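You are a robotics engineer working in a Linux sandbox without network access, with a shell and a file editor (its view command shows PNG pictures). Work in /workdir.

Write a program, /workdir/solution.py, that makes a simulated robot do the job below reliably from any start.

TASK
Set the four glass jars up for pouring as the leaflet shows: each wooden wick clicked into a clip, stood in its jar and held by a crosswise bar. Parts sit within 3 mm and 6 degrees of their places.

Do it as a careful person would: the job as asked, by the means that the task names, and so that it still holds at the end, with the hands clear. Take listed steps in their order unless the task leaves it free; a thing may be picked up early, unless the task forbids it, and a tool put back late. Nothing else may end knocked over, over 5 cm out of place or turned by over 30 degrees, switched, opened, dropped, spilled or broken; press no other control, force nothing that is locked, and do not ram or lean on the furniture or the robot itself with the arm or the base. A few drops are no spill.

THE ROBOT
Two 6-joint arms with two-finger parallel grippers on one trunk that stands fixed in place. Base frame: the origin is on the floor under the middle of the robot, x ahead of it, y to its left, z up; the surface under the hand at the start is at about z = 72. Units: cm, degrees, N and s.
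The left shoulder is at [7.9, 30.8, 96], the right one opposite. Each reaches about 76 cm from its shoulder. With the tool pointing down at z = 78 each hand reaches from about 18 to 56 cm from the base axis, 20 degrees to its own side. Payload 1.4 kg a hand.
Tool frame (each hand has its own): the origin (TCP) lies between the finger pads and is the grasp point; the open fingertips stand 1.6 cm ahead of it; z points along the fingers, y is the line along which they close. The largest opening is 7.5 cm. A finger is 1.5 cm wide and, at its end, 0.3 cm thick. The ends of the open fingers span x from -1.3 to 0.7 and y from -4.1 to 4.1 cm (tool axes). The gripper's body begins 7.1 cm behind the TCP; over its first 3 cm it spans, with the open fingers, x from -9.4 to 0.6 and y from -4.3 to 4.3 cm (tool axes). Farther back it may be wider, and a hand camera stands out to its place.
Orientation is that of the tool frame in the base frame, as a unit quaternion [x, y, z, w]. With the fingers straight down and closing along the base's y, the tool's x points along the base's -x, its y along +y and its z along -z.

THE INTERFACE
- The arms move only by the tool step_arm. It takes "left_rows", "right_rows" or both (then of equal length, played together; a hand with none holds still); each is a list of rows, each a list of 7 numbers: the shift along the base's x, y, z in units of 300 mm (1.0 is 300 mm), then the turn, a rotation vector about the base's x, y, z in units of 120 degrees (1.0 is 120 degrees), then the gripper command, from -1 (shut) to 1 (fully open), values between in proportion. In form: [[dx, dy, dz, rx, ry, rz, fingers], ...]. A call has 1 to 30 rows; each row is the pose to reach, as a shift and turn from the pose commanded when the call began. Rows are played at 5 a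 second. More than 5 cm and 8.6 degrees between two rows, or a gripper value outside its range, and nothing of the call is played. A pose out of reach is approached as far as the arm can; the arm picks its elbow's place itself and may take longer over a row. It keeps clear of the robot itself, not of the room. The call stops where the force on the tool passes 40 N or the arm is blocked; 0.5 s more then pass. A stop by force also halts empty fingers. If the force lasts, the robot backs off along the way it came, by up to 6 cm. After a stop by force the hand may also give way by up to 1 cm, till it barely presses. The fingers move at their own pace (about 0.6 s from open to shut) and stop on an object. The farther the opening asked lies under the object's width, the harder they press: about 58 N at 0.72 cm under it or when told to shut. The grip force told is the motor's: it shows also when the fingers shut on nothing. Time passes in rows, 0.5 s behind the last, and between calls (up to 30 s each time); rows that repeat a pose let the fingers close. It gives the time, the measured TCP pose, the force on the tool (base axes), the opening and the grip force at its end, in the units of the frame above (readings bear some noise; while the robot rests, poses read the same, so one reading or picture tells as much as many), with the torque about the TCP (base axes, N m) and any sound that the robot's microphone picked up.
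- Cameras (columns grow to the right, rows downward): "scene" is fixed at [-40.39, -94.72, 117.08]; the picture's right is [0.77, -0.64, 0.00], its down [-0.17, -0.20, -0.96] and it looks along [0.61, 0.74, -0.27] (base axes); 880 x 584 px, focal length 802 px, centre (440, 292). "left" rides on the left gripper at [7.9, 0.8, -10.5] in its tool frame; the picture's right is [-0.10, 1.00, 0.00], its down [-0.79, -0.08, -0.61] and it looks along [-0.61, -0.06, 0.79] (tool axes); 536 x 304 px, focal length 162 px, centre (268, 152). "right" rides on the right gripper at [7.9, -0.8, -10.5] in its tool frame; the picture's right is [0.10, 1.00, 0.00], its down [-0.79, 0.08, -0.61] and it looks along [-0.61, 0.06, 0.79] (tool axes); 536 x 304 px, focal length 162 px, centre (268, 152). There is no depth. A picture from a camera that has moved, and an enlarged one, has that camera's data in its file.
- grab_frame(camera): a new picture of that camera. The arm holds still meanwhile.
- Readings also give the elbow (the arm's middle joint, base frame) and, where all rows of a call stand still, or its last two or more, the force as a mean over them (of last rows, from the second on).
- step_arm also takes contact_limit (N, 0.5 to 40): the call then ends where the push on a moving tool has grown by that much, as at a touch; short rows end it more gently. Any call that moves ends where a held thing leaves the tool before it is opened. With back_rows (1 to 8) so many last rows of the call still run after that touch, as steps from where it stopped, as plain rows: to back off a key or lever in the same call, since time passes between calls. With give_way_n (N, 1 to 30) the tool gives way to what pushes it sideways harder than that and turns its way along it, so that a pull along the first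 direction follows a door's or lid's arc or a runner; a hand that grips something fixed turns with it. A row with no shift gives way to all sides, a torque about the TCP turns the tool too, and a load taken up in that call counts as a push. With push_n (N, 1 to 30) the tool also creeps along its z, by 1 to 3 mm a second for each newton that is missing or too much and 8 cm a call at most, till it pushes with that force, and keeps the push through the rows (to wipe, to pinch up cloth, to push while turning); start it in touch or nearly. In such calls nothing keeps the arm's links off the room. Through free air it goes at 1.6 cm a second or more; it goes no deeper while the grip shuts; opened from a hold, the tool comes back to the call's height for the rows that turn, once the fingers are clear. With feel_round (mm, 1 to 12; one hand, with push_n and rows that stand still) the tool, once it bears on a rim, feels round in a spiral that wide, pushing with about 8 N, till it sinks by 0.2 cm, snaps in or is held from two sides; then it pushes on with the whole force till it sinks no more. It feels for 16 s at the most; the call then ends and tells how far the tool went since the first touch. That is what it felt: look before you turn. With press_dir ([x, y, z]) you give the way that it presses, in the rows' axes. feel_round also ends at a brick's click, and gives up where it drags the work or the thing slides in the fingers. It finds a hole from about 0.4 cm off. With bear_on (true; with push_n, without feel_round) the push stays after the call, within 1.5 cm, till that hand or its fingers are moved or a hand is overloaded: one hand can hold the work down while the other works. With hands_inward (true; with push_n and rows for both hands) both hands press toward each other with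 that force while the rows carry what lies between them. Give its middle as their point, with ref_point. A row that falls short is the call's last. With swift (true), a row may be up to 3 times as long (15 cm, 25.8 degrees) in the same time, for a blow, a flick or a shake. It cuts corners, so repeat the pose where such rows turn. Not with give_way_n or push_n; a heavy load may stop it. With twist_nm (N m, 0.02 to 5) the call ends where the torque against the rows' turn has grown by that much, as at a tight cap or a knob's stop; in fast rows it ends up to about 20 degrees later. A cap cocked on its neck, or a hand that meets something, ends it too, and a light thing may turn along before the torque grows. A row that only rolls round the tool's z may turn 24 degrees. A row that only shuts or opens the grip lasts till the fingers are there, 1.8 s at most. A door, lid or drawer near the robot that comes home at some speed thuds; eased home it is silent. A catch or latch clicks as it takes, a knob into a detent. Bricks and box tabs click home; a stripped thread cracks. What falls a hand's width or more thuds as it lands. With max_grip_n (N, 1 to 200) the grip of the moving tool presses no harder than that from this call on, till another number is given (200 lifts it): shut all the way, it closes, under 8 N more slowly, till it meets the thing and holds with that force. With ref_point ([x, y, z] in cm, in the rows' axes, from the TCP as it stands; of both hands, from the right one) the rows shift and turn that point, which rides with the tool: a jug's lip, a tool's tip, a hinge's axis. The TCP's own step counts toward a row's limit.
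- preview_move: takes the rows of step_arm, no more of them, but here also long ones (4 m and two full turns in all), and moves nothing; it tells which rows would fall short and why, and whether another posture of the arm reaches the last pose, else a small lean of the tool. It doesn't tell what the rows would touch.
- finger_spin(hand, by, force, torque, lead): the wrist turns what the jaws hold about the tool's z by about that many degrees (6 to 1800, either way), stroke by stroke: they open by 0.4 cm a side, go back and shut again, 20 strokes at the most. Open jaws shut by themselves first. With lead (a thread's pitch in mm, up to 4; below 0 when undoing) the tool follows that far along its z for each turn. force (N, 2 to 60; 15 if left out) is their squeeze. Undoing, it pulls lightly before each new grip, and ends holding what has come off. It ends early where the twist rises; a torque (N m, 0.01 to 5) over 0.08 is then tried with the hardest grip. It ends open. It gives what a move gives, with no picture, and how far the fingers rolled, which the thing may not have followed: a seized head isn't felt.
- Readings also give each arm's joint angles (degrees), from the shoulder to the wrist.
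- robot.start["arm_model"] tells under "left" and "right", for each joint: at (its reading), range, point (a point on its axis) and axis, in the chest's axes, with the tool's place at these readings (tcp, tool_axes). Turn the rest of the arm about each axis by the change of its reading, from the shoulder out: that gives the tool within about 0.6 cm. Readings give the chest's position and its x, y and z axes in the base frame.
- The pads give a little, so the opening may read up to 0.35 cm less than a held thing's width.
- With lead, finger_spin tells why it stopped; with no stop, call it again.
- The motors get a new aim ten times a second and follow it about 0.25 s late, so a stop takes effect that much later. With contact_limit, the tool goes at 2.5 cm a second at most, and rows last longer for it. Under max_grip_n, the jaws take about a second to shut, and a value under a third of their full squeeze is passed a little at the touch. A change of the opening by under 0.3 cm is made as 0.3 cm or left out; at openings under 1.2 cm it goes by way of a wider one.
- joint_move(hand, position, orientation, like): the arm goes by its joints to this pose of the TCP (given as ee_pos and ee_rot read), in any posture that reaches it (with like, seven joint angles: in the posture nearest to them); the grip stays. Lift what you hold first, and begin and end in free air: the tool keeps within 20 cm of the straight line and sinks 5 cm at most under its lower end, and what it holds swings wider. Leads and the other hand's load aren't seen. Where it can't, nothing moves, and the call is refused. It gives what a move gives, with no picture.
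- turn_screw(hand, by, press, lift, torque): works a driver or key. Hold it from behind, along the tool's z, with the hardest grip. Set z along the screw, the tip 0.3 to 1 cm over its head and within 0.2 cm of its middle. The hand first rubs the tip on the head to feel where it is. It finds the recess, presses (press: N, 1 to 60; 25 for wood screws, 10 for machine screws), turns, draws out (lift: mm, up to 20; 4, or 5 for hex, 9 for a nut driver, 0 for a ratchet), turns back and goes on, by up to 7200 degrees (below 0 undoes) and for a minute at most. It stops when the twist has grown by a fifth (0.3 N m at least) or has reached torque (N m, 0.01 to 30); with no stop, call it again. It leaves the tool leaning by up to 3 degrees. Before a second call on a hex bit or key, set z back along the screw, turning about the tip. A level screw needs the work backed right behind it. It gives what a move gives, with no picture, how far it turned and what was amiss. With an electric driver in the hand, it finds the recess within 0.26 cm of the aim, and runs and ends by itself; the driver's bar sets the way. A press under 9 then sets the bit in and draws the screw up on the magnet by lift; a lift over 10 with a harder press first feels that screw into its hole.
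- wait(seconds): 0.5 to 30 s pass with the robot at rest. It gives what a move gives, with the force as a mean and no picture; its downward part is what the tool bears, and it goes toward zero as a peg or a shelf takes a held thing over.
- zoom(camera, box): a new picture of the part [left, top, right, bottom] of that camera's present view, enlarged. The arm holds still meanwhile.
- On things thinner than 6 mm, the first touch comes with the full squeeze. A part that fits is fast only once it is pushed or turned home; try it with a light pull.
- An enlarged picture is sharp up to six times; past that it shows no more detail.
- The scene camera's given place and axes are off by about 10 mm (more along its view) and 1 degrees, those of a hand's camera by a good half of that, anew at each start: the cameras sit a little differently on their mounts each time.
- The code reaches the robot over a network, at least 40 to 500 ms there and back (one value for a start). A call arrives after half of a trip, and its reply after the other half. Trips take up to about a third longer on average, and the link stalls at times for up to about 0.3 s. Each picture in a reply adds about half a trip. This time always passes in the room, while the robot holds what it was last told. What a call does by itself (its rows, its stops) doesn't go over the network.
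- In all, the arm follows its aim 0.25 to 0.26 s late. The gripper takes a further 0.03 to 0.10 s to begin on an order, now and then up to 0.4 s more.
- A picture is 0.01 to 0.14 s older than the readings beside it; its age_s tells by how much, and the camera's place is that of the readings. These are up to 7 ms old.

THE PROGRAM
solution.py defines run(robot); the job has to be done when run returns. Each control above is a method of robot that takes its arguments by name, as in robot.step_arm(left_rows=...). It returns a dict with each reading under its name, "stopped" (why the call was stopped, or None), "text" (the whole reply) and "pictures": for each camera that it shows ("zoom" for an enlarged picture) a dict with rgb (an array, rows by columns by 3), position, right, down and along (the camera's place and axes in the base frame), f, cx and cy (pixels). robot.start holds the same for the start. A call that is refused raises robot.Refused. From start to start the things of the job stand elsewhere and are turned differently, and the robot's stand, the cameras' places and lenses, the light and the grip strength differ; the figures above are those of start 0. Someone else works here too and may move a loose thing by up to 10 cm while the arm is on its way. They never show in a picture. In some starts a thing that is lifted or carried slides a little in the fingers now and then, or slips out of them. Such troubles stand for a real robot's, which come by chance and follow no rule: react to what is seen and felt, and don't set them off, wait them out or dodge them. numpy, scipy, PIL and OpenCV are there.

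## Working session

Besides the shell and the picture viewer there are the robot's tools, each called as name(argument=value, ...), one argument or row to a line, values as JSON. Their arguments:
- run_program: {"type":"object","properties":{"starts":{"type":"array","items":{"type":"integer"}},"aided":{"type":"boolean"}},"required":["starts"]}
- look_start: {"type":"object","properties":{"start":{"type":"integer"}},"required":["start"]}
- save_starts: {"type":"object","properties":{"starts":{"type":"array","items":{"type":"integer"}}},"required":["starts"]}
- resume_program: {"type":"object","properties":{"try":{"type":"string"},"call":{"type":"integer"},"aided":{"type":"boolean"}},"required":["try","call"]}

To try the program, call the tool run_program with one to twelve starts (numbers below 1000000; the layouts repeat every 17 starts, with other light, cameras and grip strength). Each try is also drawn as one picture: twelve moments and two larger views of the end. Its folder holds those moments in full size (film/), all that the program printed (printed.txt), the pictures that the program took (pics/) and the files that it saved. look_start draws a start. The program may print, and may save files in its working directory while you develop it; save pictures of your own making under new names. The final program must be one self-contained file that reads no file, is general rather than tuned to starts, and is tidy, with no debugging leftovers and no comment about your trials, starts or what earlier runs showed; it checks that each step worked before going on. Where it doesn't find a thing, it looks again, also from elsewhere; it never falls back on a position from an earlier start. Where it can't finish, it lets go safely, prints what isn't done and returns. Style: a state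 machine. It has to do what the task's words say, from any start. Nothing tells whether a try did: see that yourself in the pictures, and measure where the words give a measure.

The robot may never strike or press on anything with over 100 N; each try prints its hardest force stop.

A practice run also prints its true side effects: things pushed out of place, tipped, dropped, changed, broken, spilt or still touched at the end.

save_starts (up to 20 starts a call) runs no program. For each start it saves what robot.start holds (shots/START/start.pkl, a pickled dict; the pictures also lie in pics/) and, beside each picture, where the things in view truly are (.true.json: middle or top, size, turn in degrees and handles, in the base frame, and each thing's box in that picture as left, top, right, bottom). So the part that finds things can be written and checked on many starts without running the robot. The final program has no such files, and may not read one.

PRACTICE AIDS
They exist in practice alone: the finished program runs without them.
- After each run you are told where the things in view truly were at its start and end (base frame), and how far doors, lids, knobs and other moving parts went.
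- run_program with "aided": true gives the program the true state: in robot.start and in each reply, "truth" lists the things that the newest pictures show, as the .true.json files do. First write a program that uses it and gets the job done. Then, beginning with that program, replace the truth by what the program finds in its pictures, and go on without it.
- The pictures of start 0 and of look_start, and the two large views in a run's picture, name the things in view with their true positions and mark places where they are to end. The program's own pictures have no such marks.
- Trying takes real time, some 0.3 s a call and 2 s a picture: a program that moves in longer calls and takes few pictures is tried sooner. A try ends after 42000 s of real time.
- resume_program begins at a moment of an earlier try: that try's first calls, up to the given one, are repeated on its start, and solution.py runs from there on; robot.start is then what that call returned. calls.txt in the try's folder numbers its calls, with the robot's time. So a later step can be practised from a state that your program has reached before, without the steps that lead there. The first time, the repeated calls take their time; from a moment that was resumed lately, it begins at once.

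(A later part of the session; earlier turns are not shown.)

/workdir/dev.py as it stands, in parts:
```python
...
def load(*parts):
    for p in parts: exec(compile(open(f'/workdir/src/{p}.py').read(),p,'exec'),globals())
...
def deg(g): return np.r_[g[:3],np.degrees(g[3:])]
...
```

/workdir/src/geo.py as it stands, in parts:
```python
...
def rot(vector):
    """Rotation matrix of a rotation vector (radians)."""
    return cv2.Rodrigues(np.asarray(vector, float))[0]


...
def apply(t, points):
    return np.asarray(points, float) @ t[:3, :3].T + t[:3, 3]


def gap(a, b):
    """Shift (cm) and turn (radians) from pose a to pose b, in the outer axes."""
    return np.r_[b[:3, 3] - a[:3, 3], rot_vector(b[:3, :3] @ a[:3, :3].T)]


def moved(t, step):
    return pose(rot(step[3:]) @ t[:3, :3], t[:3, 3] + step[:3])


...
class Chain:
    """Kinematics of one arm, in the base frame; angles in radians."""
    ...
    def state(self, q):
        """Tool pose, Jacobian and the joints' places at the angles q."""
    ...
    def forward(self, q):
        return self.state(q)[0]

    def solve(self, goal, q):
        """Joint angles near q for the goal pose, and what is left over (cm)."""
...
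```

run_program(
  starts=[13,3,7],
  aided=true,
)

```text
start 13: the program ran to its end; ended at 146 s after 98 calls; force stops 0; side effects: none; picture: runs/016_start13/film.png
truly, at the start (base frame, cm): pouring jig middle [49.6, 7.6, 73.4], turned -104.0 degrees; glass jar middle [46.9, 43.6, 75.8], turned -90.0 degrees; wick clip middle [51.6, -16.6, 73.4], turned 0.0 degrees; centring bar middle [43.3, -16.6, 73.6], turned 0.0 degrees; glass jar middle [46.9, 34.4, 75.8], turned -90.0 degrees; wick clip middle [51.6, -22.0, 73.4], turned 0.0 degrees; centring bar middle [43.3, -22.0, 73.6], turned 0.0 degrees; glass jar middle [56.1, 34.4, 75.8], turned -90.0 degrees; wick clip middle [51.6, -27.4, 73.4], turned 0.0 degrees; centring bar middle [43.3, -27.4, 73.6], turned 0.0 degrees; glass jar middle [56.1, 43.6, 75.8], turned -90.0 degrees; wick clip middle [51.6, -32.8, 73.4], turned 0.0 degrees; centring bar middle [46.9, -34.3, 73.2], turned -76.0 degrees; wooden wick middle [57.6, -16.5, 77.5], turned 0.0 degrees; wooden wick middle [57.6, -22.1, 77.5], turned 0.0 degrees; wooden wick middle [57.6, -27.3, 77.5], turned 0.0 degrees
truly, at the end (base frame, cm): pouring jig middle [49.6, 7.6, 73.4], turned -104.0 degrees; glass jar middle [46.9, 43.6, 75.8], turned -90.0 degrees; wick clip middle [51.6, -16.6, 73.4], turned 0.0 degrees; centring bar middle [43.3, -16.6, 73.6], turned 0.0 degrees; glass jar middle [46.9, 34.4, 75.8], turned -90.0 degrees; wick clip middle [51.6, -22.0, 73.4], turned 0.0 degrees; centring bar middle [43.3, -22.0, 73.6], turned 0.0 degrees; glass jar middle [56.1, 34.4, 75.8], turned -90.0 degrees; wick clip middle [51.6, -27.4, 73.4], turned 0.0 degrees; centring bar middle [43.3, -27.4, 73.6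], turned 0.0 degrees; glass jar middle [56.1, 43.6, 75.8], turned -90.0 degrees; wick clip middle [51.6, -32.8, 73.4], turned 0.0 degrees; centring bar middle [46.9, -34.3, 73.2], turned -76.0 degrees; wooden wick middle [57.6, -16.5, 77.5], turned 0.0 degrees; wooden wick middle [57.6, -22.1, 77.5], turned 0.0 degrees; wooden wick middle [57.6, -27.3, 77.5], turned 0.0 degrees

start 3: the program ran to its end; ended at 128 s after 98 calls; force stops 0; side effects: none; picture: runs/016_start3/film.png
truly, at the start (base frame, cm): pouring jig middle [36.9, 12.2, 73.4], turned -91.0 degrees; glass jar middle [31.9, 48.6, 75.8], turned -90.0 degrees; wick clip middle [40.1, -12.9, 73.4], turned -111.0 degrees; centring bar middle [29.7, -11.4, 73.6], turned 0.0 degrees; glass jar middle [31.9, 39.4, 75.8], turned -90.0 degrees; wick clip middle [38.0, -16.8, 73.4], turned 0.0 degrees; centring bar middle [29.7, -16.8, 73.6], turned 0.0 degrees; glass jar middle [40.9, 40.6, 75.8], turned -78.0 degrees; wick clip middle [39.8, -24.5, 73.4], turned 72.0 degrees; centring bar middle [29.7, -22.2, 73.6], turned 0.0 degrees; glass jar middle [41.1, 48.6, 75.8], turned -90.0 degrees; wick clip middle [36.1, -32.6, 72.6], turned 124.0 degrees; centring bar middle [26.8, -29.2, 73.2], turned -15.0 degrees; wooden wick middle [44.0, -11.3, 77.5], turned 0.0 degrees; wooden wick middle [44.0, -16.9, 77.5], turned 0.0 degrees; wooden wick middle [44.0, -22.1, 77.5], turned 0.0 degrees
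truly, at the end (base frame, cm): pouring jig middle [36.9, 12.2, 73.4], turned -91.0 degrees; glass jar middle [31.9, 48.6, 75.8], turned -90.0 degrees; wick clip middle [40.1, -12.9, 73.4], turned -111.0 degrees; centring bar middle [29.7, -11.4, 73.6], turned 0.0 degrees; glass jar middle [31.9, 39.4, 75.8], turned -90.0 degrees; wick clip middle [38.0, -16.8, 73.4], turned 0.0 degrees; centring bar middle [29.7, -16.8, 73.6], turned 0.0 degrees; glass jar middle [40.9, 40.6, 75.8], turned -78.0 degrees; wick clip middle [39.8, -24.5, 73.4], turned 72.0 degrees; centring bar middle [29.7, -22.2, 73.6], turned 0.0 degrees; glass jar middle [41.1, 48.6, 75.8], turned -90.0 degrees; wick clip middle [36.1, -32.6, 72.6], turned 124.0 degrees; centring bar middle [26.8, -29.2, 73.2], turned -15.0 degrees; wooden wick middle [44.0, -11.3, 77.5], turned 0.0 degrees; wooden wick middle [44.0, -16.9, 77.5], turned 0.0 degrees; wooden wick middle [44.0, -22.1, 77.5], turned 0.0 degrees

start 7: the program ran to its end; ended at 144 s after 98 calls; force stops 0; side effects: none; picture: runs/016_start7/film.png
truly, at the start (base frame, cm): pouring jig middle [49.4, 11.1, 73.4], turned -90.0 degrees; glass jar middle [41.9, 48.6, 75.8], turned -90.0 degrees; wick clip middle [48.0, -11.4, 73.4], turned 0.0 degrees; centring bar middle [39.1, -9.4, 73.2], turned -86.0 degrees; glass jar middle [43.3, 41.1, 75.8], turned 106.0 degrees; wick clip middle [48.0, -16.8, 73.4], turned 0.0 degrees; centring bar middle [39.7, -16.8, 73.6], turned 0.0 degrees; glass jar middle [51.1, 39.4, 75.8], turned -90.0 degrees; wick clip middle [48.0, -22.2, 73.4], turned 0.0 degrees; centring bar middle [36.8, -24.0, 73.2], turned -5.0 degrees; glass jar middle [51.1, 48.6, 75.8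], turned -90.0 degrees; wick clip middle [49.7, -32.3, 72.6], turned -81.0 degrees; centring bar middle [34.9, -31.3, 73.2], turned -145.0 degrees; wooden wick middle [54.0, -11.3, 77.5], turned 0.0 degrees; wooden wick middle [54.0, -16.9, 77.5], turned 0.0 degrees; wooden wick middle [54.0, -22.1, 77.5], turned 0.0 degrees
truly, at the end (base frame, cm): pouring jig middle [49.4, 11.1, 73.4], turned -90.0 degrees; glass jar middle [41.9, 48.6, 75.8], turned -90.0 degrees; wick clip middle [48.0, -11.4, 73.4], turned 0.0 degrees; centring bar middle [39.1, -9.4, 73.2], turned -86.0 degrees; glass jar middle [43.3, 41.1, 75.8], turned 106.0 degrees; wick clip middle [48.0, -16.8, 73.4], turned 0.0 degrees; centring bar middle [39.7, -16.8, 73.6], turned 0.0 degrees; glass jar middle [51.1, 39.4, 75.8], turned -90.0 degrees; wick clip middle [48.0, -22.2, 73.4], turned 0.0 degrees; centring bar middle [36.8, -24.0, 73.2], turned -5.0 degrees; glass jar middle [51.1, 48.6, 75.8], turned -90.0 degrees; wick clip middle [49.7, -32.3, 72.6], turned -81.0 degrees; centring bar middle [34.9, -31.3, 73.2], turned -145.0 degrees; wooden wick middle [54.0, -11.3, 77.5], turned 0.0 degrees; wooden wick middle [54.0, -16.9, 77.5], turned 0.0 degrees; wooden wick middle [54.0, -22.1, 77.5], turned 0.0 degrees
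```

```bash
cd /workdir; cat > an_kin.py <<'E'
from dev import *
from scipy.optimize import least_squares
for st in (13,3,7):
    d=pickle.load(open(f'runs/016_start{st}/rec.pkl','rb'))
    for side in ('right','left'):
        r=[x for x in d['rec'] if x[0]==side and x[4]>.55]; ch=Chain(d['start'],side); T=r[0][6]
        print(st,side,len(r),np.round([x[4] for x in d['rec'] if x[0]==side],2))
        def grav(q):
            tool,J,P=ch.state(q); c=apply(tool,(-3,0,-10)); 
            g=lambda p,m,n: np.r_[[np.cross(J[3:,i],p-P[i])[2]*-m*9.81/100 if i<n else 0 for i in range(6)]]
            return g(c,1.0,6)+g(P[3],.7,3)+g(P[2],1.2,2)
        for name in ('add','joint','joint+tool','joint+flex','joint+flex+tool','joint+flex+toolrot'):
            def model(x,q):
                if name=='add': return moved(ch.forward(q),x[3:9])
                dq=x[3:9].copy()
                if 'flex' in name: dq+=grav(q)*x[9]*np.array([1,1,1,2,8,8])*.01
                t=ch.forward(q+dq)
                if name.endswith('tool'): t=t@moved(np.eye(4),x[10:16])
                if name.endswith('toolrot'): t=t@moved(np.eye(4),x[10:16]*(0,0,0,1,1,1))
                return t
            def res(x,raw=False):
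                TT=moved(T,np.r_[x[0],x[1],0,0,0,x[2]])
                e=np.array([gap(model(x,q),TT@m) for _,q,_,m,*_ in r])
                if raw: return e
                return np.r_[(e*(10,10,10,200,200,200)).ravel(),x[:2]/.05,x[2]/.005,x[3:]*.3]
            o=least_squares(res,np.zeros(16),loss='soft_l1'); e=res(o.x,True)
            print('  %-20s'%name,'rms',deg(np.sqrt((e**2).mean(0))),'x',np.degrees(o.x[3:9]) if name!='add' else deg(o.x[3:9]),round(o.x[9],2),deg(o.x[10:]))
E
python3 an_kin.py
```

```text
13 right 21 [0.76 0.75 0.7  0.76 0.62 0.75 0.75 0.48 0.78 0.77 0.74 0.72 0.76 0.7  0.77 0.64 0.71 0.76 0.68 0.78 0.71 0.77]
  add                  rms [0.76 0.49 0.66 0.85 0.5  0.5 ] x [ 0.43  0.21 -0.17  1.41 -4.64 -1.92] 0.0 [0. 0. 0. 0. 0. 0.]
  joint                rms [0.41 0.47 0.75 0.5  0.51 0.44] x [-0.24 -3.68  6.91 -8.05 -0.57  0.97] 0.0 [0. 0. 0. 0. 0. 0.]
  joint+tool           rms [0.42 0.42 0.57 0.48 0.52 0.43] x [-1.09 -0.69  4.74 -8.47 -1.08  7.43] -0.0 [-0.32  0.06 -1.29  0.42 -0.5  -6.54]
  joint+flex           rms [0.38 0.5  0.39 0.67 0.55 0.48] x [ -0.22 -11.14   4.55  -8.36  -0.32   1.29] 1.27 [0. 0. 0. 0. 0. 0.]
  joint+flex+tool      rms [0.37 0.49 0.38 0.61 0.56 0.48] x [ -0.5  -10.63   3.96  -7.88  -0.43   3.74] 1.27 [ 0.05  0.02 -0.15  0.04 -0.45 -2.43]
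  joint+flex+toolrot   rms [0.37 0.5  0.38 0.62 0.57 0.48] x [ -0.42 -11.06   4.1   -7.83  -0.42   3.77] 1.29 [-0.    0.   -0.    0.06 -0.43 -2.41]
13 left 20 [0.35 0.38 0.84 0.82 0.78 0.82 0.75 0.79 0.79 0.79 0.77 0.77 0.78 0.78 0.77 0.77 0.77 0.84 0.77 0.83 0.85 0.75]
  add                  rms [0.45 0.28 0.34 0.8  0.72 0.2 ] x [-0.2   0.86 -0.73  1.9   4.37 -0.57] 0.0 [0. 0. 0. 0. 0. 0.]
  joint                rms [0.26 0.21 0.13 0.3  0.48 0.18] x [-0.71  2.77 -3.87  5.86 -0.06 -0.97] 0.0 [0. 0. 0. 0. 0. 0.]
  joint+tool           rms [0.24 0.18 0.14 0.26 0.47 0.18] x [-0.78  3.27 -3.87  5.04 -0.29 -2.03] -0.0 [ 0.14  0.01 -0.42 -0.31  0.33 -0.98]
  joint+flex           rms [0.25 0.21 0.12 0.31 0.48 0.18] x [-0.73  3.13 -3.97  5.96 -0.06 -0.99] -0.04 [0. 0. 0. 0. 0. 0.]
  joint+flex+tool      rms [0.22 0.21 0.11 0.31 0.47 0.2 ] x [-0.94  5.32 -4.19  5.11 -0.31 -1.82] -0.22 [ 0.13  0.01 -0.71 -0.24  0.32 -0.57]
  joint+flex+toolrot   rms [0.25 0.21 0.13 0.26 0.47 0.19] x [-0.68  2.78 -3.55  5.45 -0.31 -2.71] -0.03 [-0.   -0.    0.   -0.42  0.31 -1.93]
3 right 22 [0.76 0.76 0.72 0.76 0.77 0.79 0.77 0.79 0.77 0.77 0.78 0.74 0.69 0.76 0.76 0.79 0.72 0.77 0.74 0.74 0.8  0.79]
  add                  rms [0.13 0.22 0.12 0.41 0.42 0.3 ] x [-0.17 -0.18 -0.04 -1.7  -0.36  1.15] 0.0 [0. 0. 0. 0. 0. 0.]
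  joint                rms [0.12 0.19 0.14 0.41 0.27 0.21] x [ 0.66 -0.41  0.59  0.02  1.55 -0.95] 0.0 [0. 0. 0. 0. 0. 0.]
  joint+tool           rms [0.12 0.19 0.13 0.43 0.26 0.2 ] x [ 0.68 -0.05  0.48  0.13  1.61 -0.84] 0.0 [-0.06 -0.   -0.16 -0.12 -0.36 -0.11]
  joint+flex           rms [0.12 0.19 0.14 0.41 0.28 0.2 ] x [ 0.68 -0.78  0.5  -0.    1.55 -0.92] 0.08 [0. 0. 0. 0. 0. 0.]
  joint+flex+tool      rms [0.11 0.18 0.13 0.43 0.26 0.2 ] x [ 0.72 -0.42  0.39  0.15  1.65 -0.82] 0.07 [-0.06 -0.   -0.12 -0.16 -0.33 -0.11]
  joint+flex+toolrot   rms [0.12 0.19 0.13 0.42 0.26 0.2 ] x [ 0.74 -0.68  0.19  0.35  1.66 -0.94] 0.1 [-0.   -0.    0.   -0.16 -0.27  0.02]
3 left 22 [0.77 0.75 0.75 0.77 0.83 0.78 0.8  0.85 0.77 0.8  0.78 0.77 0.8  0.84 0.8  0.78 0.77 0.76 0.79 0.82 0.8  0.79]
  add                  rms [0.08 0.2  0.18 0.63 0.31 0.18] x [-0.02  0.48 -0.21  0.64  2.13  1.11] 0.0 [0. 0. 0. 0. 0. 0.]
  joint                rms [0.08 0.09 0.08 0.26 0.26 0.13] x [-0.52  0.37 -0.19  2.24  0.08  1.5 ] 0.0 [0. 0. 0. 0. 0. 0.]
  joint+tool           rms [0.07 0.09 0.07 0.26 0.26 0.14] x [-0.72  0.39  0.03  1.93 -0.1   2.2 ] -0.0 [ 0.02 -0.01 -0.11 -0.19 -0.01  0.77]
  joint+flex           rms [0.07 0.07 0.08 0.23 0.23 0.13] x [-0.41 -0.43  0.04  2.11  0.1   1.57] 0.11 [0. 0. 0. 0. 0. 0.]
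  joint+flex+tool      rms [0.07 0.07 0.08 0.23 0.23 0.14] x [-0.57 -0.52  0.17  1.92 -0.07  2.11] 0.11 [ 0.03 -0.01 -0.02 -0.21  0.06  0.63]
  joint+flex+toolrot   rms [0.07 0.07 0.08 0.23 0.23 0.14] x [-0.56 -0.56  0.18  1.93 -0.07  2.24] 0.12 [-0.    0.   -0.   -0.21  0.06  0.75]
7 right 21 [0.75 0.73 0.7  0.73 0.72 0.77 0.72 0.76 0.72 0.74 0.74 0.71 0.71 0.74 0.78 0.73 0.64 0.74 0.52 0.78 0.79 0.7 ]
  add                  rms [0.15 0.39 0.29 0.78 0.4  0.26] x [-0.15 -0.49 -0.53 -2.06  3.69  2.5 ] 0.0 [0. 0. 0. 0. 0. 0.]
  joint                rms [0.13 0.2  0.11 0.32 0.27 0.3 ] x [ 0.31  0.46 -0.02  3.5   0.34 -2.15] 0.0 [0. 0. 0. 0. 0. 0.]
  joint+tool           rms [0.12 0.2  0.13 0.32 0.25 0.29] x [ 0.46  0.36  0.17  3.32  0.53 -3.16] -0.0 [-0.15 -0.02  0.04 -0.2   0.17  0.96]
  joint+flex           rms [0.13 0.2  0.11 0.33 0.27 0.3 ] x [ 0.3   0.52 -0.03  3.51  0.34 -2.15] -0.01 [0. 0. 0. 0. 0. 0.]
  joint+flex+tool      rms [0.12 0.2  0.13 0.32 0.25 0.3 ] x [ 0.42  0.7   0.13  3.31  0.51 -3.11] -0.04 [-0.16 -0.02  0.01 -0.19  0.19  0.88]
  joint+flex+toolrot   rms [0.12 0.21 0.12 0.31 0.25 0.29] x [ 0.46  0.49  0.07  3.34  0.54 -3.41] -0.01 [ 0.   -0.   -0.   -0.2   0.2   1.21]
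7 left 21 [0.82 0.77 0.77 0.82 0.81 0.84 0.81 0.8  0.81 0.73 0.8  0.78 0.8  0.81 0.74 0.79 0.8  0.76 0.5  0.8  0.8  0.78]
  add                  rms [0.05 0.13 0.18 0.37 0.23 0.14] x [-0.17  0.26 -0.22  1.19  1.84  0.46] 0.0 [0. 0. 0. 0. 0. 0.]
  joint                rms [0.05 0.09 0.07 0.24 0.15 0.12] x [ 0.16  0.34 -0.26  2.06  0.81  0.62] 0.0 [0. 0. 0. 0. 0. 0.]
  joint+tool           rms [0.04 0.09 0.08 0.2  0.16 0.12] x [ 0.05  0.64 -0.45  1.75  0.85  1.15] 0.0 [ 0.03 -0.01 -0.15  0.02  0.24  0.62]
  joint+flex           rms [0.05 0.09 0.07 0.24 0.15 0.12] x [ 0.15  0.5  -0.23  2.08  0.81  0.62] -0.03 [0. 0. 0. 0. 0. 0.]
  joint+flex+tool      rms [0.04 0.11 0.07 0.22 0.17 0.13] x [-0.06  2.38 -0.57  1.68  0.84  1.33] -0.19 [-0.01 -0.01 -0.4   0.03  0.28  0.87]
  joint+flex+toolrot   rms [0.05 0.09 0.07 0.2  0.16 0.13] x [ 0.06  0.7  -0.11  1.79  0.84  1.29] -0.06 [ 0.   -0.    0.   -0.01  0.31  0.73]
```

```bash
cd /workdir; cat > an_kin2.py <<'E'
from dev import *
from scipy.optimize import least_squares
for st,side in ((13,'right'),(13,'left'),(3,'right')):
    d=pickle.load(open(f'runs/016_start{st}/rec.pkl','rb'))
    r=[x for x in d['rec'] if x[0]==side and x[4]>.55]; ch=Chain(d['start'],side); T=r[0][6]
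    def res(x,raw=False):
        TT=moved(T,np.r_[x[0],x[1],0,0,0,x[2]])
        e=np.array([gap(ch.forward(q+x[3:]),TT@m) for _,q,_,m,*_ in r])
        if raw: return e
        return np.r_[(e*(10,10,10,200,200,200)).ravel(),x[:2]/.05,x[2]/.005,x[3:]*.3]
    o=least_squares(res,np.zeros(9),loss='cauchy'); e=res(o.x,True); print(np.degrees(o.x[3:]))
    last=r[0][1]
    for x,ee in zip(r,e): print(np.degrees(x[1]).round(0),round(x[4],2),deg(ee),'raw',deg(gap(x[2],T@x[3])),np.sign(x[1]-last).astype(int)); last=x[1]
E
python3 an_kin2.py
```

```text
[ 0.04 -4.72  8.72 -8.86 -0.44  1.18]
[ 7. 34. 69. 72. 91.  7.] 0.76 [-0.33  0.12  1.05 -0.18 -0.19  0.29] raw [-0.16  0.64  0.34  0.99 -4.95 -1.95] [0 0 0 0 0 0]
[ 24.  26.  98.  30. 101.  20.] 0.75 [-0.2   0.5   0.91  0.12 -0.61  0.67] raw [-0.67  0.69  0.81  2.99 -4.9  -1.27] [ 1 -1  1 -1  1  1]
[ 11.  32.  95.  30. 100.  15.] 0.7 [ 0.27  0.2   0.82 -0.03 -0.58  0.18] raw [-0.36  0.49  0.83  1.76 -5.4  -1.81] [-1  1 -1 -1 -1 -1]
[16. 40. 75. 52. 88. -6.] 0.76 [-0.34  0.18  0.69 -0.2   0.    0.07] raw [-0.32  0.58  0.51  1.79 -4.45 -2.08] [ 1  1 -1  1 -1 -1]
[-2. 53. 52. 73. 92.  2.] 0.62 [ 0.12 -1.08 -0.13  0.84  0.07  0.06] raw [ 0.52 -0.72 -0.47  1.13 -4.85 -2.26] [-1  1 -1  1  1  1]
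[21. 60. 22. 88. 89. -2.] 0.75 [ 0.04 -0.93 -0.91  0.76  0.53 -0.43] raw [ 1.59 -0.06 -0.63  3.05 -3.79 -2.66] [ 1  1 -1  1 -1 -1]
[ -3.  32.  71.  63.  86. -23.] 0.75 [-0.17 -0.16  1.12 -0.17 -0.47  0.16] raw [-0.23  0.25  0.66  0.29 -5.29 -1.97] [-1 -1  1 -1 -1 -1]
[ -2.  30.  80.  46.  83. -13.] 0.78 [-0.01 -0.16  1.17  0.01 -0.27  0.43] raw [-0.34  0.21  1.03  0.76 -5.02 -1.57] [ 1 -1  1 -1 -1  1]
[-3. 48. 50. 68. 90. -4.] 0.77 [-0.05 -0.46  0.14  0.09  0.07 -0.21] raw [ 0.42 -0.18  0.14  0.49 -4.82 -2.37] [-1  1 -1  1  1  1]
[17. 29. 95. 34. 89.  1.] 0.74 [ 0.03  0.47  0.86 -0.37 -0.49  0.09] raw [-0.45  0.75  0.72  1.82 -4.9  -1.91] [ 1 -1  1 -1 -1  1]
[ 21.  54.  47.  66. 115.  54.] 0.72 [-0.29  0.03 -0.38 -0.04  0.05 -0.27] raw [ 0.54  0.53 -0.16  2.43 -4.76 -2.33] [ 1  1 -1  1  1  1]
[  5.  60.  30.  81. 102.  35.] 0.76 [ 0.11 -1.05 -0.92  0.93  0.56 -0.68] raw [ 1.33 -0.68 -0.72  1.95 -4.5  -2.91] [-1  1 -1  1 -1 -1]
[ 18.  62.  26.  76. 111.  58.] 0.7 [-0.07 -0.48 -1.33  0.25  1.01 -0.55] raw [ 1.4   0.12 -0.71  2.52 -3.82 -2.63] [ 1  1 -1 -1  1  1]
[ -0.  62.  22.  86.  90. -15.] 0.77 [ 0.2  -0.91 -1.25  0.48  0.9  -0.82] raw [ 1.54 -0.66 -0.97  1.06 -3.98 -3.04] [-1  1 -1  1 -1 -1]
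[  8.  26.  94.  44. 111.  43.] 0.64 [ 1.63 -0.1   0.25 -1.04  0.72 -0.85] raw [ 1.09  0.24 -0.18  0.35 -4.44 -2.85] [ 1 -1  1 -1  1  1]
[ -6.  52.  54.  73.  89. -24.] 0.71 [ 0.23 -0.51  0.02  0.06  0.53 -0.29] raw [ 0.49 -0.19 -0.31 -0.04 -4.33 -2.58] [-1  1 -1  1 -1 -1]
[10. 61. 24. 80. 88. -4.] 0.76 [ 0.2  -1.03 -1.1   0.56  1.13 -0.74] raw [ 1.62 -0.55 -0.67  2.06 -3.52 -2.91] [ 1  1 -1  1 -1  1]
[ 24.  41.  72.  56. 102.  36.] 0.68 [-0.12  0.59  0.   -1.01  0.12 -0.11] raw [ 0.11  1.03 -0.21  1.62 -4.3  -2.24] [ 1 -1  1 -1  1  1]
[13. 55. 37. 88. 92. 35.] 0.78 [ 0.13 -0.38 -0.58 -0.44  0.33 -0.83] raw [ 1.25  0.23 -0.79  1.05 -4.37 -3.12] [-1  1 -1  1 -1 -1]
[12. 46. 57. 72. 99. 44.] 0.71 [-0.15  0.09 -0.02 -0.21 -0.1   0.09] raw [ 0.41  0.56 -0.29  1.34 -4.94 -2.14] [-1 -1  1 -1  1  1]
[ 3. 35. 79. 41. 89. -5.] 0.77 [-0.03  0.02  0.95 -0.09 -0.19  0.28] raw [-0.34  0.34  0.98  1.01 -4.98 -1.71] [-1 -1  1 -1 -1 -1]
[-0.32  0.46 -0.01  4.35 -0.03 -0.86]
[ 21.  67.  17.  79. 104.  42.] 0.84 [-1.68 -0.12 -0.5   0.25  1.15 -0.05] raw [-1.9   0.89 -1.14  2.19  5.77 -0.34] [0 0 0 0 0 0]
[37. 52. 48. 58. 91. -2.] 0.82 [-0.33  0.02 -0.13  0.57  0.23 -0.02] raw [-0.12  1.4  -0.83  3.64  3.96 -0.29] [ 1 -1  1 -1 -1 -1]
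[ 17.  39.  77.  52. 100.  58.] 0.78 [ 0.   -0.22  0.02 -0.27  0.13 -0.15] raw [-0.37  0.61 -0.45  1.25  4.84 -0.47] [-1 -1  1 -1  1  1]
[22. 29. 91. 21. 97. 10.] 0.82 [-0.22  0.08 -0.03 -0.22 -0.73  0.26] raw [-0.25  1.04 -1.2   2.03  3.66  0.09] [ 1 -1  1 -1 -1 -1]
[16. 34. 85. 43. 99. 37.] 0.75 [ 0.02 -0.17  0.02 -0.21 -0.04 -0.1 ] raw [-0.34  0.64 -0.52  1.34  4.65 -0.4 ] [-1  1 -1  1  1  1]
[ 18.  18. 106.  16.  91.   1.] 0.79 [ 0.02  0.05 -0.06 -0.03  0.01  0.29] raw [-0.04  0.85 -1.24  1.89  4.44  0.13] [ 1 -1  1 -1 -1 -1]
[ 22.  37.  83.  40. 106.  47.] 0.79 [ 0.05 -0.03  0.05 -0.27  0.16  0.03] raw [-0.2   0.96 -0.65  1.79  4.77 -0.24] [ 1  1 -1  1  1  1]
[ 21.  33.  85.  41. 104.  40.] 0.79 [-0.05 -0.24 -0.01 -0.18  0.01 -0.18] raw [-0.3   0.73 -0.7   1.86  4.59 -0.45] [-1 -1  1  1 -1 -1]
[ 16.  27.  94.  22.  78. -18.] 0.77 [-0.09 -0.16 -0.01  0.05 -0.15  0.04] raw [-0.16  0.62 -1.14  1.76  4.16 -0.13] [-1 -1  1 -1 -1 -1]
[20. 52. 44. 78. 90. 30.] 0.77 [-0.72 -0.11 -0.19  0.16  0.26 -0.07] raw [-0.92  0.81 -0.35  1.84  4.76 -0.39] [ 1  1 -1  1  1  1]
[ 27.  27. 104.  12.  89.  -3.] 0.78 [ 0.06  0.09 -0.04  0.18  0.    0.21] raw [ 0.13  1.16 -1.17  2.78  4.04  0.04] [ 1 -1  1 -1 -1 -1]
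[ 13.  32.  70.  54.  84. -14.] 0.78 [-0.03  0.03  0.04 -0.04 -0.24  0.24] raw [-0.27  0.73 -0.68  1.27  4.29 -0.03] [-1  1 -1  1 -1 -1]
[ 15.  45.  71.  42. 105.  39.] 0.77 [ 0.03  0.01  0.08 -0.91  0.49 -0.2 ] raw [-0.33  0.85 -0.68  0.64  5.27 -0.5 ] [ 1  1  1 -1  1  1]
[27. 38. 76. 48. 90. -8.] 0.77 [ 0.06 -0.03  0.04  0.18 -0.06  0.12] raw [-0.03  1.08 -0.45  2.48  4.16 -0.17] [ 1 -1  1  1 -1 -1]
[21. 36. 70. 57. 89.  0.] 0.77 [ 0.05  0.07  0.03  0.06 -0.22  0.16] raw [-0.14  1.01 -0.41  1.93  4.2  -0.14] [-1 -1 -1  1 -1  1]
[ 41.  48.  52.  50. 109.  33.] 0.84 [-0.55  0.07 -0.04  0.05 -1.37 -0.22] raw [-0.17  1.52 -1.05  3.66  2.23 -0.37] [ 1  1 -1 -1  1  1]
[ 16.  39.  71.  54.  84. -16.] 0.77 [ 0.02  0.03  0.05  0.07 -0.22  0.21] raw [-0.25  0.82 -0.42  1.5   4.27 -0.08] [-1 -1  1  1 -1 -1]
[34. 48. 68. 28. 89. -4.] 0.83 [ 0.    0.14  0.07  0.33 -0.36  0.27] raw [ 0.25  1.43 -1.1   3.34  3.39  0.1 ] [ 1  1 -1 -1  1  1]
[ 22.  50.  47.  60. 109.  47.] 0.85 [-0.76 -0.24 -0.11 -0.25  0.44 -0.27] raw [-0.91  0.8  -0.95  1.93  5.04 -0.52] [-1  1 -1  1  1  1]
[ 17.  41.  63.  70.  89. -14.] 0.75 [-0.02 -0.22 -0.01 -0.13 -0.22 -0.04] raw [-0.28  0.56 -0.11  1.24  4.37 -0.36] [-1 -1  1  1 -1 -1]
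[ 0.58 -0.37  0.51  0.03  1.52 -0.92]
[ 20.   7. 106.  63.  91.  20.] 0.76 [ 0.34  0.09  0.12 -0.08  0.73 -0.14] raw [ 0.18 -0.2   0.06 -1.63  0.38  1.16] [0 0 0 0 0 0]
[ 43.   6. 126.  22. 110.  38.] 0.76 [-0.03 -0.26 -0.26 -0.69 -0.25  0.34] raw [-0.13 -0.56 -0.23 -2.3  -1.1   0.9 ] [ 1 -1  1 -1  1  1]
[ 24.   5. 130.  19. 102.  29.] 0.72 [-0.14 -0.04 -0.08  0.13 -0.23  0.49] raw [-0.34 -0.31 -0.1  -1.63 -0.6   1.14] [-1 -1  1 -1 -1 -1]
[ 30.  12. 115.  33.  91.   8.] 0.76 [ 0.13 -0.09 -0.09 -0.6   0.14 -0.25] raw [ 0.   -0.34 -0.12 -2.2  -0.56  0.59] [ 1  1 -1  1 -1 -1]
[  4.  17. 109.  49.  88.   9.] 0.77 [ 0.16  0.14  0.15  0.22  0.3  -0.09] raw [-0.1  -0.07  0.12 -1.37  0.33  1.2 ] [-1  1 -1  1 -1  1]
[34. 24. 84. 60. 91. 12.] 0.79 [-0.04 -0.09 -0.14 -0.34 -0.11  0.08] raw [-0.14 -0.32 -0.14 -1.83 -0.9   1.17] [ 1  1 -1  1  1  1]
[  3.  -2. 115.  49.  83. -16.] 0.77 [-0.06  0.4   0.13 -0.24 -0.03 -0.27] raw [-0.27  0.2   0.04 -1.97 -0.06  0.61] [-1 -1  1 -1 -1 -1]
[25. 28. 86. 61. 89. 23.] 0.79 [-0.04 -0.12 -0.06  0.09 -0.37  0.1 ] raw [-0.21 -0.34 -0.08 -1.42 -0.9   1.38] [ 1  1 -1  1  1  1]
[ 18.  26. 100.  52.  88. -19.] 0.77 [ 0.14  0.12  0.04 -0.27  0.25 -0.15] raw [ 0.   -0.1   0.1  -1.78 -0.1   1.22] [-1 -1  1 -1 -1 -1]
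[  7.  -4. 123.  31.  85.  -5.] 0.77 [-0.1   0.18  0.05 -0.01 -0.05  0.06] raw [-0.32 -0.02 -0.06 -1.79 -0.16  0.57] [-1 -1  1 -1 -1  1]
[  3.  10. 106.  46.  89.   2.] 0.78 [-0.19  0.37  0.18 -0.16 -0.37 -0.13] raw [-0.43  0.21  0.14 -1.9  -0.29  0.76] [-1  1 -1  1  1  1]
[ 33.   5. 128.  20.  96.  16.] 0.74 [ 0.08  0.03 -0.22 -0.8  -0.04 -0.15] raw [-0.04 -0.25 -0.27 -2.42 -0.79  0.48] [ 1 -1  1 -1  1  1]
[ 34.  24.  94.  50. 116.  69.] 0.69 [ 0.14  0.21 -0.33 -0.84  0.15 -0.17] raw [-0.03  0.01 -0.23 -2.53 -0.3   0.83] [ 1  1 -1  1  1  1]
[20. 28. 82. 70. 88. 41.] 0.76 [ 0.03 -0.05  0.01  0.34 -0.39  0.11] raw [-0.19 -0.26 -0.04 -1.16 -0.79  1.48] [-1  1 -1  1 -1 -1]
[26. 25. 82. 67. 94. 45.] 0.76 [-0.11 -0.03  0.03  0.39 -0.25  0.31] raw [-0.29 -0.25 -0.01 -1.16 -0.74  1.57] [ 1 -1  1 -1  1  1]
[ 14.  19.  99.  50. 101.  44.] 0.79 [-0.   -0.02 -0.03  0.65 -0.    0.25] raw [-0.25 -0.21 -0.03 -1.05 -0.08  1.33] [-1 -1  1 -1  1 -1]
[ 30.  26.  83.  63. 111.  72.] 0.72 [ 0.02  0.42 -0.22 -0.67  0.05  0.01] raw [-0.16  0.23 -0.14 -2.33 -0.33  1.14] [ 1  1 -1  1  1  1]
[ 5. 19. 93. 59. 86. -8.] 0.77 [ 0.15  0.27  0.03  0.03  0.27 -0.18] raw [-0.06  0.1   0.02 -1.6   0.23  1.01] [-1 -1  1 -1 -1 -1]
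[ 22.  -1. 129.  36. 113.  58.] 0.74 [-0.06 -0.1  -0.12  0.36 -0.37  0.28] raw [-0.27 -0.37 -0.11 -1.42 -0.51  1.15] [ 1 -1  1 -1  1  1]
[ -2.  15. 111.  48.  87. -18.] 0.74 [ 0.07  0.44  0.12 -0.02  0.08 -0.07] raw [-0.17  0.26  0.13 -1.62  0.24  1.19] [-1  1 -1  1 -1 -1]
[11. 21. 94. 61. 90. 18.] 0.8 [ 0.06  0.06  0.08  0.1  -0.07 -0.05] raw [-0.16 -0.14  0.06 -1.49 -0.2   1.24] [ 1  1 -1  1  1  1]
[21. 20. 93. 51. 91.  7.] 0.79 [-0.02 -0.06 -0.05  0.13 -0.04  0.11] raw [-0.19 -0.26 -0.06 -1.54 -0.47  1.08] [ 1 -1 -1 -1  1 -1]
```

```bash
cd /workdir; cat > an_kin3.py <<'E'
from dev import *
for st in (13,3,7):
    d=pickle.load(open(f'runs/016_start{st}/rec.pkl','rb'))
    for side in ('right','left'):
        r=[x for x in d['rec'] if x[0]==side and x[4]>.65]; ch=Chain(d['start'],side); T=r[0][6]
        def basis(name,q):
            tool,J,P=ch.state(q); B=np.eye(6); Rz=rot(Z*q[0])
            if name=='j1': B[:3,:3]=Rz;B[3:,3:]=Rz
            if name=='tool': B[:3,:3]=tool[:3,:3];B[3:,3:]=tool[:3,:3]
            if name=='wrist': B[3:,3:]=J[3:,3:]
            if name=='wrist+j1': B[3:,3:]=J[3:,3:];B[:3,:3]=Rz
            if name=='joint': B=J
            return B
        print(st,side)
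        for name in ('outer','j1','tool','wrist','wrist+j1','joint'):
            B=[basis(name,x[1]) for x in r]; e=[gap(x[2],T@x[3]) for x in r]
            E=np.array([B[j]@np.linalg.solve(B[i],e[i])-e[j] for i in range(len(r)) for j in range(len(r)) if i!=j])
            print('  %-10s'%name,deg(np.sqrt((E**2).mean(0))))
E
python3 an_kin3.py
```

```text
13 right
  outer      [1.14 0.7  0.96 1.23 0.74 0.74]
  j1         [1.13 0.66 0.96 0.65 0.75 0.74]
  tool       [1.05 0.84 0.94 2.6  1.52 0.8 ]
  wrist      [1.14 0.7  0.96 0.65 0.84 0.66]
  wrist+j1   [1.13 0.66 0.96 0.65 0.84 0.66]
  joint      [0.62 0.88 1.37 0.64 0.84 0.67]
13 left
  outer      [0.65 0.39 0.48 1.15 1.04 0.3 ]
  j1         [0.73 0.43 0.48 1.84 1.4  0.3 ]
  tool       [0.56 0.48 0.39 2.43 1.62 0.56]
  wrist      [0.65 0.39 0.48 0.46 0.76 0.28]
  wrist+j1   [0.73 0.43 0.48 0.46 0.76 0.28]
  joint      [0.45 0.44 0.29 0.44 0.7  0.29]
3 right
  outer      [0.19 0.32 0.17 0.59 0.6  0.43]
  j1         [0.2  0.28 0.17 0.65 0.45 0.43]
  tool       [0.2  0.32 0.15 0.71 1.09 0.35]
  wrist      [0.19 0.32 0.17 0.53 0.43 0.31]
  wrist+j1   [0.2  0.28 0.17 0.53 0.43 0.31]
  joint      [0.19 0.28 0.2  0.6  0.45 0.3 ]
3 left
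  outer      [0.19 0.29 0.26 0.9  0.46 0.26]
  j1         [0.3  0.29 0.26 1.31 0.6  0.26]
  tool       [0.36 0.3  0.25 1.08 0.71 0.38]
  wrist      [0.19 0.29 0.26 0.37 0.4  0.19]
  wrist+j1   [0.3  0.29 0.26 0.37 0.4  0.19]
  joint      [0.19 0.22 0.21 0.39 0.37 0.2 ]
7 right
  outer      [0.23 0.5  0.42 1.16 0.58 0.36]
  j1         [0.26 0.45 0.42 0.63 0.48 0.36]
  tool       [0.29 0.5  0.38 2.   1.3  0.74]
  wrist      [0.23 0.5  0.42 0.45 0.5  0.44]
  wrist+j1   [0.26 0.45 0.42 0.45 0.5  0.44]
  joint      [0.45 0.51 0.34 0.5  0.57 0.44]
7 left
  outer      [0.08 0.19 0.26 0.54 0.33 0.2 ]
  j1         [0.1  0.21 0.26 0.74 0.48 0.2 ]
  tool       [0.2  0.19 0.2  0.92 0.82 0.29]
  wrist      [0.08 0.19 0.26 0.35 0.23 0.19]
  wrist+j1   [0.1  0.21 0.26 0.35 0.23 0.19]
  joint      [0.31 0.21 0.22 0.36 0.24 0.19]
```

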